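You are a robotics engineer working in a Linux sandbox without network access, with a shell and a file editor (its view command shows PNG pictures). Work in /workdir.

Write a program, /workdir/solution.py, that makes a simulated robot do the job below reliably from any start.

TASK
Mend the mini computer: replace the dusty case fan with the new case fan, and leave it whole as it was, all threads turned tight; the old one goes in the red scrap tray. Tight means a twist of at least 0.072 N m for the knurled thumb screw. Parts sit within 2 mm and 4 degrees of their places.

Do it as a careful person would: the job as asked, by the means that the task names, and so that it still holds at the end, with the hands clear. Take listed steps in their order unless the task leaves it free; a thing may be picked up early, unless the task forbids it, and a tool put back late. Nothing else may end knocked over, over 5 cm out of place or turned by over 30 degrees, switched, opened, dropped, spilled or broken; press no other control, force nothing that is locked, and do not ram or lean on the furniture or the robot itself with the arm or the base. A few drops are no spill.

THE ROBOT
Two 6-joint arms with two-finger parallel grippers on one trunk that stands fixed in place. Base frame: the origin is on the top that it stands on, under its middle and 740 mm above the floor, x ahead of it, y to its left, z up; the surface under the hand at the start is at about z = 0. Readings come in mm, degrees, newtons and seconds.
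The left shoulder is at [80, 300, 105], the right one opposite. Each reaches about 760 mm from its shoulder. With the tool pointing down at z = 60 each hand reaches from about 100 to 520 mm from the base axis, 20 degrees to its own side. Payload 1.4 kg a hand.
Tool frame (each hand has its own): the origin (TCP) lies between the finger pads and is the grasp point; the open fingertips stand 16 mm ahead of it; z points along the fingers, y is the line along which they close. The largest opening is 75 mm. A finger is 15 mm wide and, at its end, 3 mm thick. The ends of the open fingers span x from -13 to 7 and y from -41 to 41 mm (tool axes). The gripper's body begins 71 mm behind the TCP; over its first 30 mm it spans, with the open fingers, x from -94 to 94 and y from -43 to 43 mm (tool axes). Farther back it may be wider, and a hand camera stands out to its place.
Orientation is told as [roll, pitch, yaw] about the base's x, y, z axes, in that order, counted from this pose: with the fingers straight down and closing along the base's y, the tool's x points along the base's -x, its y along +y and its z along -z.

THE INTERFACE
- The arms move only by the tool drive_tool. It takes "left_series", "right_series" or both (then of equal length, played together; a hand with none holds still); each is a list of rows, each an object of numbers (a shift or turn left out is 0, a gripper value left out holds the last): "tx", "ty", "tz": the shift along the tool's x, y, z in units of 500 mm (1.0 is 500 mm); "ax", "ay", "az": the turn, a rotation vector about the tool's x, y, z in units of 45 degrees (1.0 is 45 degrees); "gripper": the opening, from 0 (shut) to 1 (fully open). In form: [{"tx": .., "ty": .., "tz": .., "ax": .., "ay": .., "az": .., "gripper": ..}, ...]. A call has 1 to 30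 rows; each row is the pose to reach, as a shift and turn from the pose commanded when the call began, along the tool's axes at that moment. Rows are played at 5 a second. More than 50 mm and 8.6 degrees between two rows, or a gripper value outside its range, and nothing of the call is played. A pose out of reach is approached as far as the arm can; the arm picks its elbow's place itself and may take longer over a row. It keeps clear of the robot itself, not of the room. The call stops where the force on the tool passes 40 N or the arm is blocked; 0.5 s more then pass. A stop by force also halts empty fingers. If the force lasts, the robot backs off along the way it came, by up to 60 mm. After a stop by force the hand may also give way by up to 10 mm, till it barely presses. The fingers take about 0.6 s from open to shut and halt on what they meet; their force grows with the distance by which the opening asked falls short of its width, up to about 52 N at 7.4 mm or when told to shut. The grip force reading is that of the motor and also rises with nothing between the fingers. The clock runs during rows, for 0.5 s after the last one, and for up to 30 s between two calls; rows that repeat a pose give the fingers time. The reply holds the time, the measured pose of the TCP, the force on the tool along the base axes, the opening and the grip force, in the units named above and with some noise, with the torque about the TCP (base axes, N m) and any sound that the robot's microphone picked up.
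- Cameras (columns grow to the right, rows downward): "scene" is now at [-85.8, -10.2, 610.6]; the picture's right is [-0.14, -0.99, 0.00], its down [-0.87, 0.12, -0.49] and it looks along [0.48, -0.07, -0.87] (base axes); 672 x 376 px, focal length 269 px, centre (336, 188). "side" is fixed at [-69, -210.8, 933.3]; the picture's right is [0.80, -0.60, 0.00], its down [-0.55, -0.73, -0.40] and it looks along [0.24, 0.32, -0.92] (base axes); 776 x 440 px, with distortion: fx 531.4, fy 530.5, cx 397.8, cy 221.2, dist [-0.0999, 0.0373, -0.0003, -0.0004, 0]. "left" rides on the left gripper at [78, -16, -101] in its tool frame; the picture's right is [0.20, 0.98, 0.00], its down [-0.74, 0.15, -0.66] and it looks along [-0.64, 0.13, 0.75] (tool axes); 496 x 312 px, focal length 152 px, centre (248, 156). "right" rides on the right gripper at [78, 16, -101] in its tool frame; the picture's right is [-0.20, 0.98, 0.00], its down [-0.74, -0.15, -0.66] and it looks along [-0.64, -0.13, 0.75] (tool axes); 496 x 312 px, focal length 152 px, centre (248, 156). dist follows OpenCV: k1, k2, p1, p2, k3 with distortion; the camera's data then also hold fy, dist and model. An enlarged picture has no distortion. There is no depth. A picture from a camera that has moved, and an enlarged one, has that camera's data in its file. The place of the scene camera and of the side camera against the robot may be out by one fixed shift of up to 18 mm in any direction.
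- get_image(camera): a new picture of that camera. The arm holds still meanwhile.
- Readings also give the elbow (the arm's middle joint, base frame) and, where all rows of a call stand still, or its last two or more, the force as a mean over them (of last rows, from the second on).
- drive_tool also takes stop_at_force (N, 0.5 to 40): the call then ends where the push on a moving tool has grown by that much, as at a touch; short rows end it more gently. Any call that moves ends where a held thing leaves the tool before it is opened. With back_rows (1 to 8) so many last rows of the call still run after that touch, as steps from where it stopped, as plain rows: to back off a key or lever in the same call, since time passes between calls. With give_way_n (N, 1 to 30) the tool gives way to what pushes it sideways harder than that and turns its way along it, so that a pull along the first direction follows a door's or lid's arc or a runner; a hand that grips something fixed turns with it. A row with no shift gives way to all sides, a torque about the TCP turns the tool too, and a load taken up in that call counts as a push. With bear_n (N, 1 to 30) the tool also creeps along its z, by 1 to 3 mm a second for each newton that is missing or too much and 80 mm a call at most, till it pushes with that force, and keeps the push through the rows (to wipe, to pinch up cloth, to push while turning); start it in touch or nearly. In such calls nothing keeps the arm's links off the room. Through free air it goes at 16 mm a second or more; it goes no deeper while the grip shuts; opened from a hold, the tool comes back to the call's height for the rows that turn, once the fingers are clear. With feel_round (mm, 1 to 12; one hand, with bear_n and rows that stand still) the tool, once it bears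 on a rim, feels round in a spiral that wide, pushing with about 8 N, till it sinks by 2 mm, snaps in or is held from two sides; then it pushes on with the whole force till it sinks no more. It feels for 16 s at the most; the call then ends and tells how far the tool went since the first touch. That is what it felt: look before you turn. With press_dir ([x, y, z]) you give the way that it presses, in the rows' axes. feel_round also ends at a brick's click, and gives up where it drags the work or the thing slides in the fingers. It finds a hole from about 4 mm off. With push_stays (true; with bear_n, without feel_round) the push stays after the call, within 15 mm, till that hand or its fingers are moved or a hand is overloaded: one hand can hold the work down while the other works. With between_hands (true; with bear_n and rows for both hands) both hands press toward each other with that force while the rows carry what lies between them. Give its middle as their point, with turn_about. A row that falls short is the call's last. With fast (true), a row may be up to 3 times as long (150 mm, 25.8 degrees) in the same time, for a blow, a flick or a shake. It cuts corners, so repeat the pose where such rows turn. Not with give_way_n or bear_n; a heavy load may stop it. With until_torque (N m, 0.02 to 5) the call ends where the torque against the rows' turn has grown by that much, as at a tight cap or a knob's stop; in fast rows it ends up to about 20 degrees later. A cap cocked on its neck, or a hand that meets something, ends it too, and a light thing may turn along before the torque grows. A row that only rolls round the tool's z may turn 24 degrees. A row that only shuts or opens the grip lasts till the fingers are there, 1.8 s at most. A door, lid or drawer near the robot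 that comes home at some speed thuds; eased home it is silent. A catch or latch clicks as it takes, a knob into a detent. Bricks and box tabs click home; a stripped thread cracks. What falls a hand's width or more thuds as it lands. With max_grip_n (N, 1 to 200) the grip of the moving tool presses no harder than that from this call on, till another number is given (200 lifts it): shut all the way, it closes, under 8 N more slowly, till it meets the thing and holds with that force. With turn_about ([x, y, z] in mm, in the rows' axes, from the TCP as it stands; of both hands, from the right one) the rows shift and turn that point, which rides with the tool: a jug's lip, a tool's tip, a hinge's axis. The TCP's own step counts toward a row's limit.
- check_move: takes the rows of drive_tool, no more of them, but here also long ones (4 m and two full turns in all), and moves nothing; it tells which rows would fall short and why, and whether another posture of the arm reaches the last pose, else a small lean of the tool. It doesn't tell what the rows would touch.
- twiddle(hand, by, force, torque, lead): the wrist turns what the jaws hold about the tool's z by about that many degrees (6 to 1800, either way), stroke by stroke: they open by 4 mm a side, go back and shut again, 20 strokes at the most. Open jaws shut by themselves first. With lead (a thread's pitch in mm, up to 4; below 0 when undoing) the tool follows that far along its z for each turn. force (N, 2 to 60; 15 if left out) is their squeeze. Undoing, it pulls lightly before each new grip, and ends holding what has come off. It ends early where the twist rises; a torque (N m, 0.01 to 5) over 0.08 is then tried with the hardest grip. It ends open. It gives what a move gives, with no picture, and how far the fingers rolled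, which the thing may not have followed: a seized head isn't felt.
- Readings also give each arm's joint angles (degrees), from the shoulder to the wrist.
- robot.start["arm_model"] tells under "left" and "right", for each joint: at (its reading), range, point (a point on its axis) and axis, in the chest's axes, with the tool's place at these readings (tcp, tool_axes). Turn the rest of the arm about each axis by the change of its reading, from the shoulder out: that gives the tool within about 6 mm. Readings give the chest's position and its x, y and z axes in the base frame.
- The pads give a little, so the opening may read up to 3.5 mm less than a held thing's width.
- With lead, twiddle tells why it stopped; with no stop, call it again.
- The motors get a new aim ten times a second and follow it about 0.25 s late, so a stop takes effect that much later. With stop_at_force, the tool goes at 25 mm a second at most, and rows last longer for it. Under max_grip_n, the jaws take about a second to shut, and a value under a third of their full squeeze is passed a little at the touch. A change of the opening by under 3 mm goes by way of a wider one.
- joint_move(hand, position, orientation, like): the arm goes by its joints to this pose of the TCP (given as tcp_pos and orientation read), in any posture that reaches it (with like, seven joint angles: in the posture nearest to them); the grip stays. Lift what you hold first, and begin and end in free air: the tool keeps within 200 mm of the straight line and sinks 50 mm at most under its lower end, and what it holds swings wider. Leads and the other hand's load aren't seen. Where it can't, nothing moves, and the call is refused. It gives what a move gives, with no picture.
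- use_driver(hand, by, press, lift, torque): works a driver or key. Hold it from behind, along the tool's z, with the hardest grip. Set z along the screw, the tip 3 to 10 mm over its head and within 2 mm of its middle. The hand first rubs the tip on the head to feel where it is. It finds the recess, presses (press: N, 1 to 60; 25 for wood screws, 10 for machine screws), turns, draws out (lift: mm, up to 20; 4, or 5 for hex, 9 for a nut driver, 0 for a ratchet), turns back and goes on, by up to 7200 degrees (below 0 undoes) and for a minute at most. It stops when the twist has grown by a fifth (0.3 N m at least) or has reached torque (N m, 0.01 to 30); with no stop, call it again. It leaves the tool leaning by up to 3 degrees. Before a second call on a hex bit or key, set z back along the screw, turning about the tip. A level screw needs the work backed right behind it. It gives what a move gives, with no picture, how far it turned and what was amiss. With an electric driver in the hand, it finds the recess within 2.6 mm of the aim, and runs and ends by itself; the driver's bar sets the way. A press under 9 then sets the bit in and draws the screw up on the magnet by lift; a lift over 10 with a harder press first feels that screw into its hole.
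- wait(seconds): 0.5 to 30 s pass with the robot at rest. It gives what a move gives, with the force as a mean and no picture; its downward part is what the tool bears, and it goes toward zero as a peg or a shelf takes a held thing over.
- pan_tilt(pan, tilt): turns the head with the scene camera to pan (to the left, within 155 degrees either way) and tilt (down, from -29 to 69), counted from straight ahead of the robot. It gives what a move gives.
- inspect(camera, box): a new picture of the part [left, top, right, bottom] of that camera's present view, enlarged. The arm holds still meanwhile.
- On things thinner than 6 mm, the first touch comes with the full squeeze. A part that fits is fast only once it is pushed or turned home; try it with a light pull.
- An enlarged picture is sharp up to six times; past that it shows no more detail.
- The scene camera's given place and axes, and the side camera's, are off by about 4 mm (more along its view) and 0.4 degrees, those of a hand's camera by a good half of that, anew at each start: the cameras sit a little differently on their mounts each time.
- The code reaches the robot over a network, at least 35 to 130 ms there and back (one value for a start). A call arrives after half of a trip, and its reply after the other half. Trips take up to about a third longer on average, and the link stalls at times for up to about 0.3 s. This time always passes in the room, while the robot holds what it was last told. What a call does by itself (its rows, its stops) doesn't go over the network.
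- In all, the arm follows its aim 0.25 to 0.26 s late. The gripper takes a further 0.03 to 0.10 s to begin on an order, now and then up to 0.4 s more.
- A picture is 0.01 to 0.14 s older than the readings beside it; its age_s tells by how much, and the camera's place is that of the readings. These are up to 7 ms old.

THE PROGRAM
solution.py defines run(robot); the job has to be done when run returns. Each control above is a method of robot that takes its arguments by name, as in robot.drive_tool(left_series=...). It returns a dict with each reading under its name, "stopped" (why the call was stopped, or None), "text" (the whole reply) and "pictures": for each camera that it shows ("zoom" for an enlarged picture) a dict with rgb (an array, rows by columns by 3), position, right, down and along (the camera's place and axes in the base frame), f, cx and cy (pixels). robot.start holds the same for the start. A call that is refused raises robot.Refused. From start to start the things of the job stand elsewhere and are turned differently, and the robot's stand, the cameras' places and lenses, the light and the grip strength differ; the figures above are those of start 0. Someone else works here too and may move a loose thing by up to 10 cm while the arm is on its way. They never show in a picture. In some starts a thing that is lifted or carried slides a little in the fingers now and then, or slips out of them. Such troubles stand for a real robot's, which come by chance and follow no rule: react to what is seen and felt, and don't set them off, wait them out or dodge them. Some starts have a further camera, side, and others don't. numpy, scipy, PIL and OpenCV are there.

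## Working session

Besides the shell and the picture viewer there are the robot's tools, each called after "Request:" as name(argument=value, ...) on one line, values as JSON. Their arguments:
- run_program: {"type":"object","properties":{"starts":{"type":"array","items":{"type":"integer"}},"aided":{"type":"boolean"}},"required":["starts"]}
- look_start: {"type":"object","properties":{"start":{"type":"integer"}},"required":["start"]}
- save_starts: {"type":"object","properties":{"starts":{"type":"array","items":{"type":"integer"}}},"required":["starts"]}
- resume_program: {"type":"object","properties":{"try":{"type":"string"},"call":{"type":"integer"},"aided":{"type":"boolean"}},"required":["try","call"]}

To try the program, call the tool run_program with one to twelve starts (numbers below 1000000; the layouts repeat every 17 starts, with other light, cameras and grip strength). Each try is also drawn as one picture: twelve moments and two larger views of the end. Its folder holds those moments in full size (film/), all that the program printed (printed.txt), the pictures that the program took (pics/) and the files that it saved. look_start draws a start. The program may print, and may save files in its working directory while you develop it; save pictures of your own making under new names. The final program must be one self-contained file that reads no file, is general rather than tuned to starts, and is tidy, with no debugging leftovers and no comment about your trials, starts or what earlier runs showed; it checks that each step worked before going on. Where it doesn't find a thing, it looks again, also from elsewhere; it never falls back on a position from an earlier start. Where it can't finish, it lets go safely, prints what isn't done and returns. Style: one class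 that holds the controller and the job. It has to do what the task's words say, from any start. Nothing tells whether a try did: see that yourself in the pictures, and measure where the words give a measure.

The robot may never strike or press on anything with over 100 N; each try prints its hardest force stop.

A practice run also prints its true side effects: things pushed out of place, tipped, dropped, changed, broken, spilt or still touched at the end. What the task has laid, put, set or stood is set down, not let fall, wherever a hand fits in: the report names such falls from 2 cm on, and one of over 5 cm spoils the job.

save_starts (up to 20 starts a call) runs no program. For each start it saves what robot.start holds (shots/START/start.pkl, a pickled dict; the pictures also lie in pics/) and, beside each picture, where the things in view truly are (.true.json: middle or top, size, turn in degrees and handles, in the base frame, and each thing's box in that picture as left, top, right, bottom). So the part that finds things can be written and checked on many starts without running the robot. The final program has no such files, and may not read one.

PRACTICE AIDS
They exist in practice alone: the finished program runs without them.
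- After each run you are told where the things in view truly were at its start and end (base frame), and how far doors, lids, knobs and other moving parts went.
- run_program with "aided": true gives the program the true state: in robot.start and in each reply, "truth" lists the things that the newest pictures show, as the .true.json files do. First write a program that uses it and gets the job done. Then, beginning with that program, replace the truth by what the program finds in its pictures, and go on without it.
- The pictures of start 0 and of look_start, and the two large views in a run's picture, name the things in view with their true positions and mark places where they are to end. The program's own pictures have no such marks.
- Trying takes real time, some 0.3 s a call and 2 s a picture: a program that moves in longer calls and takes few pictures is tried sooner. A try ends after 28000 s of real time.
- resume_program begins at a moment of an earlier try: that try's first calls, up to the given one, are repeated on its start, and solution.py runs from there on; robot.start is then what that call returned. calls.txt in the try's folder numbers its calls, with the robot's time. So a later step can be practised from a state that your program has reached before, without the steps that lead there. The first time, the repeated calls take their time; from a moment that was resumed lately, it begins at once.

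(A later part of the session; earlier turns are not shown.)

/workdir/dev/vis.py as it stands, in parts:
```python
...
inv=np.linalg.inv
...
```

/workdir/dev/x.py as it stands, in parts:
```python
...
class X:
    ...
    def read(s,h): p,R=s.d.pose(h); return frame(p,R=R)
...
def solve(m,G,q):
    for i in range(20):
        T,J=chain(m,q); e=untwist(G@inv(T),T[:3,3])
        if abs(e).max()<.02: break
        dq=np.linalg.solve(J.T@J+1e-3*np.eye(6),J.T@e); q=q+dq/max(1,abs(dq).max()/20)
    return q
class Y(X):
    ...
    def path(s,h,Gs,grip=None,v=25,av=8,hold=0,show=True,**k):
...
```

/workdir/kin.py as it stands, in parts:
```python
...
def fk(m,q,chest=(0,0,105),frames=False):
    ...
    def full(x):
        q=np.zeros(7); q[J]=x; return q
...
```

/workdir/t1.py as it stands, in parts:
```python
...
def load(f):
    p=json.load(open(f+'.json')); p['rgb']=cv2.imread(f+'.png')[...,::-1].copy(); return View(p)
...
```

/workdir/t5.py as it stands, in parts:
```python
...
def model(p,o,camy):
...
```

View /workdir/pics/m.png

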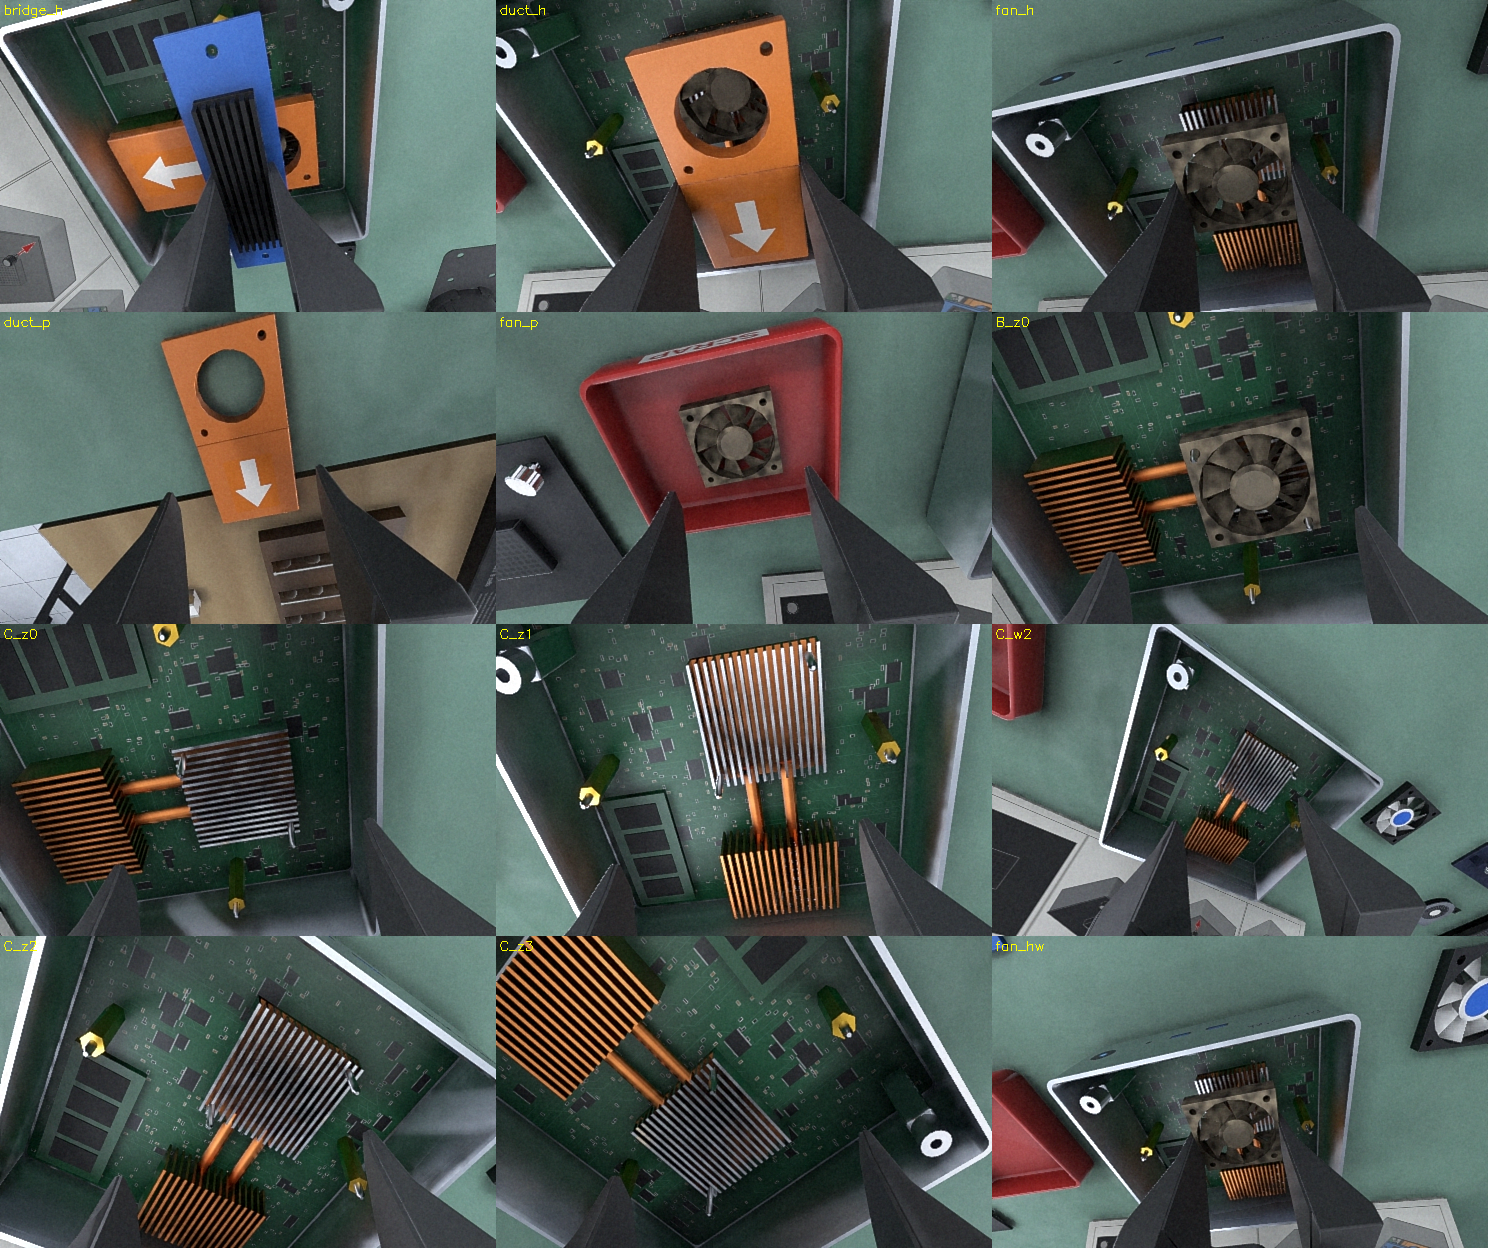

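```bash
cd /workdir; mkdir -p src; cat > src/a_geom.py <<'E'
"""Replace the case fan of the mini computer.

The thumb screw is undone and rides in its hole while the lid is set aside. The drive bridge and the
air duct follow, the dusty fan goes to the scrap tray, and everything is built up again over the new fan.
The arm's readings are only a first guess: every grasp and every fit is steered by matching edge models
of the things to the hand camera's pictures. Lengths are in mm, angles in degrees, poses are 4 x 4 matrices.
"""
from types import SimpleNamespace

import cv2
import numpy as np
from numpy.linalg import inv, norm


# ---------------------------------------------------------------- poses

def rotation(vector):
    return cv2.Rodrigues(np.radians(np.asarray(vector, float)))[0]


def frame(position=(0, 0, 0), yaw=0.0, axes=None):
    pose = np.eye(4)
    pose[:3, :3] = rotation((0, 0, yaw)) if axes is None else axes
    pose[:3, 3] = position
    return pose


def squared(axes):
    """The rotation matrix nearest to rounded axes."""
    u, _, vt = np.linalg.svd(np.asarray(axes, float))
    return u @ vt


def apply(pose, points):
    return np.asarray(points, float) @ pose[:3, :3].T + pose[:3, 3]


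def moved(pose, step, pivot=None):
    """The pose shifted by step[:3] and turned by the rotation vector step[3:] about the pivot (base axes)."""
    pivot = pose[:3, 3] if pivot is None else pivot
    turn = rotation(step[3:])
    return frame(pivot + step[:3] - turn @ pivot, axes=turn) @ pose


def gap(pose, goal):
    """The step that moved() needs to bring the pose to the goal."""
    turn = cv2.Rodrigues(goal[:3, :3] @ pose[:3, :3].T)[0].ravel()
    return np.r_[goal[:3, 3] - pose[:3, 3], np.degrees(turn)]


def raised(pose, height):
    return frame((0, 0, height)) @ pose


def at_height(pose, z):
    return raised(pose, z - pose[2, 3])


def yaw_of(pose):
    """Heading of a thing, or of a hand, from its y axis."""
    return np.degrees(np.arctan2(-pose[0, 1], pose[1, 1]))


def tilt_of(pose):
    return np.degrees(np.arccos(min(1.0, abs(pose[2, 2]))))


def levelled(pose, z):
    return frame((pose[0, 3], pose[1, 3], z), yaw_of(pose))


def wrapped(angle, period=360.0):
    return (angle + period / 2) % period - period / 2


DOWN = frame(axes=np.diag([-1.0, 1.0, -1.0]))


def hand_pose(position, yaw):
    return frame(position, yaw) @ DOWN


# ---------------------------------------------------------------- edge models
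# An edge point is a row of 12 numbers: its place, the direction along the edge (seen from above, the
# face lies to the left), the colour weights that are higher on the face than beside it, and a direction
# from which the camera has to look for the edge to show (zeros: from anywhere).

def edge(start, end, tint, facing=(0, 0, 0), step=2.0):
    start, end = np.array(start, float), np.array(end, float)
    length = norm(end - start)
    count = max(2, int(length / step))
    places = start + np.outer((np.arange(count) + 0.5) / count, end - start)
    return np.c_[places, np.tile(np.r_[(end - start) / length, np.divide(tint, norm(tint)), facing], (count, 1))]


def outline(x0, x1, y0, y1, z, tint, side=0, trim=1.5, step=2.0):
    """A level rectangle; side 1 keeps the edges on the camera's side only, side -1 the others."""
    corners = np.array([(x0, y0, z), (x1, y0, z), (x1, y1, z), (x0, y1, z)], float)
    edges = []
    for start, end in zip(corners, np.roll(corners, -1, axis=0)):
        along = (end - start) / norm(end - start)
        outward = np.array([along[1], -along[0], 0])
        edges.append(edge(start + trim * along, end - trim * along, tint, side * outward, step))
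    return np.vstack(edges)


def slab(x0, x1, y0, y1, z0, z1, tint, step=2.0):
    """The silhouette of a flat box."""
    return np.vstack([outline(x0, x1, y0, y1, z1, tint, -1, step=step),
                      outline(x0, x1, y0, y1, z0, tint, 1, step=step)])


def circle(x, y, z, radius, tint, count):
    angles = (np.arange(count) + 0.5) * 2 * np.pi / count
    cos, sin = np.cos(angles), np.sin(angles)
    return np.c_[x + radius * cos, y + radius * sin, np.full(count, z), -sin, cos,
                 np.tile(np.r_[0, np.divide(tint, norm(tint)), 0, 0, 0], (count, 1))]


def corners_of(x0, x1, y0, y1, z0, z1):
    return np.array([(x, y, z) for x in (x0, x1) for y in (y0, y1) for z in (z0, z1)], float)


E
cat > src/c_vis.py <<'E'
# ---------------------------------------------------------------- pictures

def make_view(picture, pose=None):
    """A picture with its camera; `hidden` marks the pixels where something stands in the way."""
    if pose is None:
        pose = frame(picture["position"], axes=squared(np.c_[picture["right"], picture["down"], picture["along"]]))
    rgb = np.asarray(picture["rgb"])
    smooth = cv2.GaussianBlur(16 * np.sqrt(rgb.astype(np.float32) + 8), (0, 0), 0.9)
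    return SimpleNamespace(rgb=rgb, smooth=smooth, pose=pose, f=picture["f"], fields={},
                           centre=np.array([picture["cx"], picture["cy"]]) - 0.5,
                           hidden=np.zeros(rgb.shape[:2], np.uint8))


def project(view, points):
    local = (np.asarray(points, float) - view.pose[:3, 3]) @ view.pose[:3, :3]
    return view.centre + view.f * local[..., :2] / np.maximum(local[..., 2:], 1.0)


def on_level(view, pixels, z):
    """Where the rays through these pixels meet the level z."""
    flat = (np.asarray(pixels, float) - view.centre) / view.f
    rays = np.concatenate([flat, np.ones(flat.shape[:-1] + (1,))], axis=-1) @ view.pose[:3, :3].T
    return view.pose[:3, 3] + rays * (z - view.pose[2, 3]) / np.minimum(rays[..., 2:], -1e-3)


def behind(view, hulls, margin=2):
    """The same view with these convex bodies (lists of corners) marked as standing in the way."""
    hidden = view.hidden.copy()
    for hull in hulls:
        polygon = cv2.convexHull(np.clip(project(view, hull), -9000, 9000).round().astype(np.int32))
        cv2.fillConvexPoly(hidden, polygon, 1)
        cv2.polylines(hidden, [polygon], True, 1, 2 * margin)
    return SimpleNamespace(**{**vars(view), "hidden": hidden})


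def in_sight(view, pixels):
    rows, columns = view.hidden.shape
    u, v = np.rint(pixels[..., 0]).astype(int), np.rint(pixels[..., 1]).astype(int)
    inside = (u > 2) & (u < columns - 3) & (v > 2) & (v < rows - 3)
    return inside & (view.hidden[np.clip(v, 0, rows - 1), np.clip(u, 0, columns - 1)] == 0)


def facing(view, pose, edges):
    eye = apply(inv(pose), view.pose[:3, 3])
    return edges[((eye - edges[:, :3]) * edges[:, 9:]).sum(axis=1) >= 0]


def in_picture(view, pose, edges):
    """Pixels of the edge points, and the unit steps across the edges toward their faces."""
    pixels = project(view, apply(pose, edges[:, :3]))
    along = project(view, apply(pose, edges[:, :3] + 0.1 * edges[:, 3:6])) - pixels
    along /= norm(along, axis=1, keepdims=True) + 1e-9
    return pixels, np.c_[along[:, 1], -along[:, 0]]


def match_edges(view, pose, edges, reach):
    """For each edge point in sight, the best step of the right colour within `reach` pixels across it."""
    edges = facing(view, pose, edges)
    pixels, across = in_picture(view, pose, edges)
    seen = in_sight(view, pixels)
    edges, pixels, across = edges[seen], pixels[seen], across[seen]
    if not len(edges):
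        return edges[:, :3], pixels, across, np.zeros(0)
    offsets = np.arange(-reach - 2, reach + 3.0)
    profile = 0
    for aside in (-1.5, 0, 1.5):
        at = (pixels + aside * across[:, ::-1] * (1, -1))[:, None] + across[:, None] * offsets[:, None]
        colours = cv2.remap(view.smooth, at.astype(np.float32), None, cv2.INTER_LINEAR,
                            borderMode=cv2.BORDER_REPLICATE)
        profile = profile + np.einsum("ijk,ik->ij", colours, edges[:, 6:9]) / 3
    slope = (profile[:, 2:] - profile[:, :-2]) / 2
    before, here, after = slope[:, :-2], slope[:, 1:-1], slope[:, 2:]
    offsets = offsets[2:-2]
    merit = np.sqrt(np.clip(here, 0, 20)) * (here > before) * (here >= after) * np.exp(-0.7 * (offsets / reach) ** 2)
    best = np.arange(len(edges)), merit.argmax(axis=1)
    bend = np.minimum(before[best] - 2 * here[best] + after[best], -1e-6)
    found = offsets[best[1]] + np.clip(0.5 * (before[best] - after[best]) / bend, -0.5, 0.5)
    strength = np.clip((here[best] - 0.7) / 2.5, 0, 1) * (merit[best] > 0)
    return edges[:, :3], pixels + across * found[:, None], across, strength


def refine(views, guess, edges, spread, reaches=(6, 4, 3, 2, 2), start=None):
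    """Fit a model's pose to the pictures. `spread` tells how far the guess may be off, per axis."""
    pose = guess if start is None else start
    stiffness = 1 / np.square(np.asarray(spread, float))
    for reach in reaches:
        matches = [match_edges(view, pose, edges, reach) for view in views]
        strength = np.concatenate([match[3] for match in matches])
        for _ in range(3):
            misses, slopes = [], []
            for view, (points, pixels, across, _) in zip(views, matches):
                points = apply(pose, points)
                local = (points - view.pose[:3, 3]) @ view.pose[:3, :3]
                depth = np.maximum(local[:, 2:], 1.0)
                pull = view.f / depth * np.c_[across, -(across * local[:, :2] / depth).sum(axis=1)] @ view.pose[:3, :3].T
                misses.append(((project(view, points) - pixels) * across).sum(axis=1))
                slopes.append(np.c_[pull, np.radians(np.cross(points - pose[:3, 3], pull))])
            misses, slopes = np.concatenate(misses), np.vstack(slopes)
            weights = 0.5 * strength / (1 + (misses / (0.45 * reach)) ** 2) ** 2
            normal = slopes.T @ (slopes * weights[:, None]) + np.diag(stiffness)
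            pose = moved(pose, -np.linalg.solve(normal, slopes.T @ (weights * misses) + stiffness * gap(guess, pose)))
    hits = float((strength * np.exp(-0.5 * misses ** 2)).sum())
    return SimpleNamespace(pose=pose, hits=hits, share=hits / max(len(misses), 25), doubt=np.sqrt(np.diag(inv(normal))))


E
cat > lib.py <<'E'
import pickle,glob,json,sys,os
for f in ('a_geom','b_models','c_vis'):
    if os.path.exists(f'/workdir/src/{f}.py'): exec(open(f'/workdir/src/{f}.py').read())
np.set_printoptions(precision=2,suppress=True,linewidth=200)
def read_pose(st,h):
    r,p,y=st[h+'_orientation']; return frame(st[h+'_tcp_pos'],axes=rotation((0,0,y))@rotation((0,p,0))@rotation((r,0,0)))@DOWN
def loadrec(run):
    rec=pickle.load(open(f'/workdir/runs/{run}/rec.pkl','rb')); st={}; P={}
    for n,k,r in rec:
        st.update(r)
        if k.get('tag'): P[k['tag']]=(list(r['pictures'].values())[0],dict(st))
    return P
def draw(v,items,k=1,gain=1):
    im=cv2.resize(np.clip(v.rgb[...,::-1]*float(gain),0,255).astype(np.uint8),None,fx=k,fy=k,interpolation=cv2.INTER_CUBIC)
    for T,E,col in items:
        px=project(v,apply(T,facing(v,T,E)[:,:3]))
        for u in (px[in_sight(v,px)]+.5)*k-.5: cv2.circle(im,(int(round(u[0]*8)),int(round(u[1]*8))),5,col,-1,cv2.LINE_AA,3)
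    return im
def ortho(v,T,z,box,k,grid=10,gain=1):
    x=np.arange(box[1],box[0],-1/k); y=np.arange(box[3],box[2],-1/k)
    X,Y=np.meshgrid(x,y,indexing='ij'); uv=project(v,apply(T,np.dstack([X,Y,X*0+z]))).astype(np.float32)
    im=np.clip(cv2.remap(v.rgb,uv,None,cv2.INTER_CUBIC)[...,::-1]*float(gain),0,255).astype(np.uint8).copy()
    if grid:
      for a in range(-200,200,grid):
        for b in range(-200,200,grid): cv2.circle(im,(int((box[3]-b)*k),int((box[1]-a)*k)),2 if a==b==0 else 1,(255,0,255),-1)
    return im
def grid(ims,cols,out='/workdir/pics/m.png'):
    h=max(i.shape[0] for i in ims); w=max(i.shape[1] for i in ims); g=np.zeros(((len(ims)+cols-1)//cols*h,cols*w,3),np.uint8)
    for k,i in enumerate(ims): g[k//cols*h:k//cols*h+i.shape[0],k%cols*w:k%cols*w+i.shape[1]]=i
    cv2.imwrite(out,g)
E
cat > t7.py <<'E'
from lib import *
from scipy.optimize import least_squares
import kin
C=np.array([[-0.2027,-0.7385,-0.6431,78.6],[0.9792,-0.152,-0.134,17.9602],[0.0012,-0.6569,0.754,-102.8],[0.0,0.0,0.0,1.0]])
M=pickle.load(open('shots/3/start.pkl','rb'))['arm_model']['right']; dq=np.array([0.26,-0.94,0,1.55,-1.76,-1.46,0.61])
P={}
for r in ('008','009','010','011'): P.update({r[1:]+k:v for k,v in loadrec(r+'_start3').items()})
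def fh(o): return [np.array([(x,sg*(o/2+y),z) for z,xs,ys in sec for x in xs for y in ys]) for sg in (1,-1) for sec in (((15,(-6,6),(0,3.5)),(0,(-18,6),(0,5.5)),(-12,(-27,6),(0,8))),((-12,(-27,6),(0,8)),(-70,(-65,6),(0,32))))]
def hv(n):
    p,st=P[n]; q=np.array(st['right_joint angles']); Tt=kin.fk(M,q+dq)@inv(kin.fk(M,q))@read_pose(st,'right')
    v=make_view(p,Tt@C); return behind(v,[apply(Tt,h) for h in fh(st['right_opening'])]),Tt
BR=(1,1,1);DK=(-1,-1,-1);ME=(1,0,1)
def case(p):
    return np.vstack([outline(-p[0],p[0],-p[0],p[0],58,ME,trim=8),outline(-p[1],p[1],-p[1],p[1],58,(-1,0,-1),trim=6),circle(-p[2],-p[2],p[3],p[4],BR,24),circle(-p[2],-p[2],p[3],p[5],DK,12),
      circle(p[6],p[7],p[8],p[9],(1,1,-1),12),circle(p[6],-p[7],p[8],p[9],(1,1,-1),12)])
def bundle(model,p,views,poses,fixed=(),reaches=(6,4,3,2,2,2),pw=.3):
    p=np.array(p,float); n=len(p); p0=p.copy(); w=np.full(n,pw); w[list(fixed)]=300
    for reach in reaches:
        poses=[refine([v],T,model(p),[5,5,5,2,2,2],(reach,reach)).pose for v,T in zip(views,poses)]
        E=model(p); Ms=[]
        for v,T in zip(views,poses):
            pts,px,ac,s=match_edges(v,T,E,reach); idx=[np.argmin(abs(E[:,:3]-q).sum(1)) for q in pts]
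            r=((project(v,apply(T,pts))-px)*ac).sum(1); Ms.append((idx,px,ac,np.sqrt(s)/(1+(r/(.45*reach))**2)))
        dE=np.array([(model(p+1e-6*e)[:,:3]-E[:,:3])/1e-6 if len(model(p+1e-6*e))==len(E) else (E[:,:3]-model(p-1e-6*e)[:,:3])/1e-6 for e in np.eye(n)])
        def res(x):
            Q=E[:,:3]+np.tensordot(x[:n]-p,dE,1)
            return np.concatenate([((project(v,apply(moved(T,x[n+6*i:n+6*i+6]),Q[m[0]]))-m[1])*m[2]).sum(1)*m[3] for i,(v,T,m) in enumerate(zip(views,poses,Ms))]+[(x[:n]-p0)*w,x[n:]*.1])
        r=least_squares(res,np.r_[p,np.zeros(6*len(views))],max_nfev=4); p=r.x[:n]; poses=[moved(T,r.x[n+6*i:n+6*i+6]) for i,T in enumerate(poses)]
    print(p,'rms',r.fun.std().round(2),[round(refine([v],T,model(p),[5,5,5,2,2,2],(2,)).share,2) for v,T in zip(views,poses)])
    return p,poses
T=frame((265,30,0))
if __name__=='__main__':
    names=['11C_w0','11C_w1','11C_w2','11C_w3','11B_w0','11B_w1','11fan_hw','11C_z2','11C_z3','11C_z1']
    V=[hv(n)[0] for n in names]; p0=[75,72.5,59,56,5.5,2,-12,56,42,4]
    poses=[refine([v],T,case(p0),[5,5,5,2,2,2],(12,8,6,4)).pose for v in V]
    p,poses=bundle(case,p0,V,poses,fixed=[0]); pickle.dump((names,poses),open('cp.pkl','wb'))
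    ims=[]
    for n,z,g in (('11C_s',20,1.3),('11B_s',30,1.3),('10A_s',40,1),('09in_s',46,1)):
        v=make_view(P[n][0]); best=max((refine([v],frame((265+a,30+b,0)),case(p),[20,20,20,.4,.4,1],(16,12,8,6,4,3,2,2)) for a in (-16,-8,0,8,16) for b in (-16,-8,0,8,16)),key=lambda r:r.hits); print(n,gap(T,best.pose),best.share)
        ims.append(ortho(v,best.pose,z,(-70,70,-70,70),5,gain=g))
    grid(ims,2)
E
python3 t7.py
```

```text
[ 75.    72.66  58.94  58.08   5.11   1.66 -11.96  55.84  42.51   3.9 ] rms 0.22 [0.87, 0.9, 0.81, 0.92, 0.88, 0.88, 0.88, 0.87, 0.97, 0.54]
11C_s [ 6.64  1.3   7.73 -0.21  0.37  0.48] 0.941454487216293
11B_s [ 6.66  1.3   7.72 -0.18  0.37  0.5 ] 0.9488986501411407
10A_s [ 6.65  1.18  7.75 -0.19  0.37  0.5 ] 0.9423481576936344
09in_s [ 6.85  1.26  7.65 -0.18  0.27  0.52] 0.8938101571032051
```

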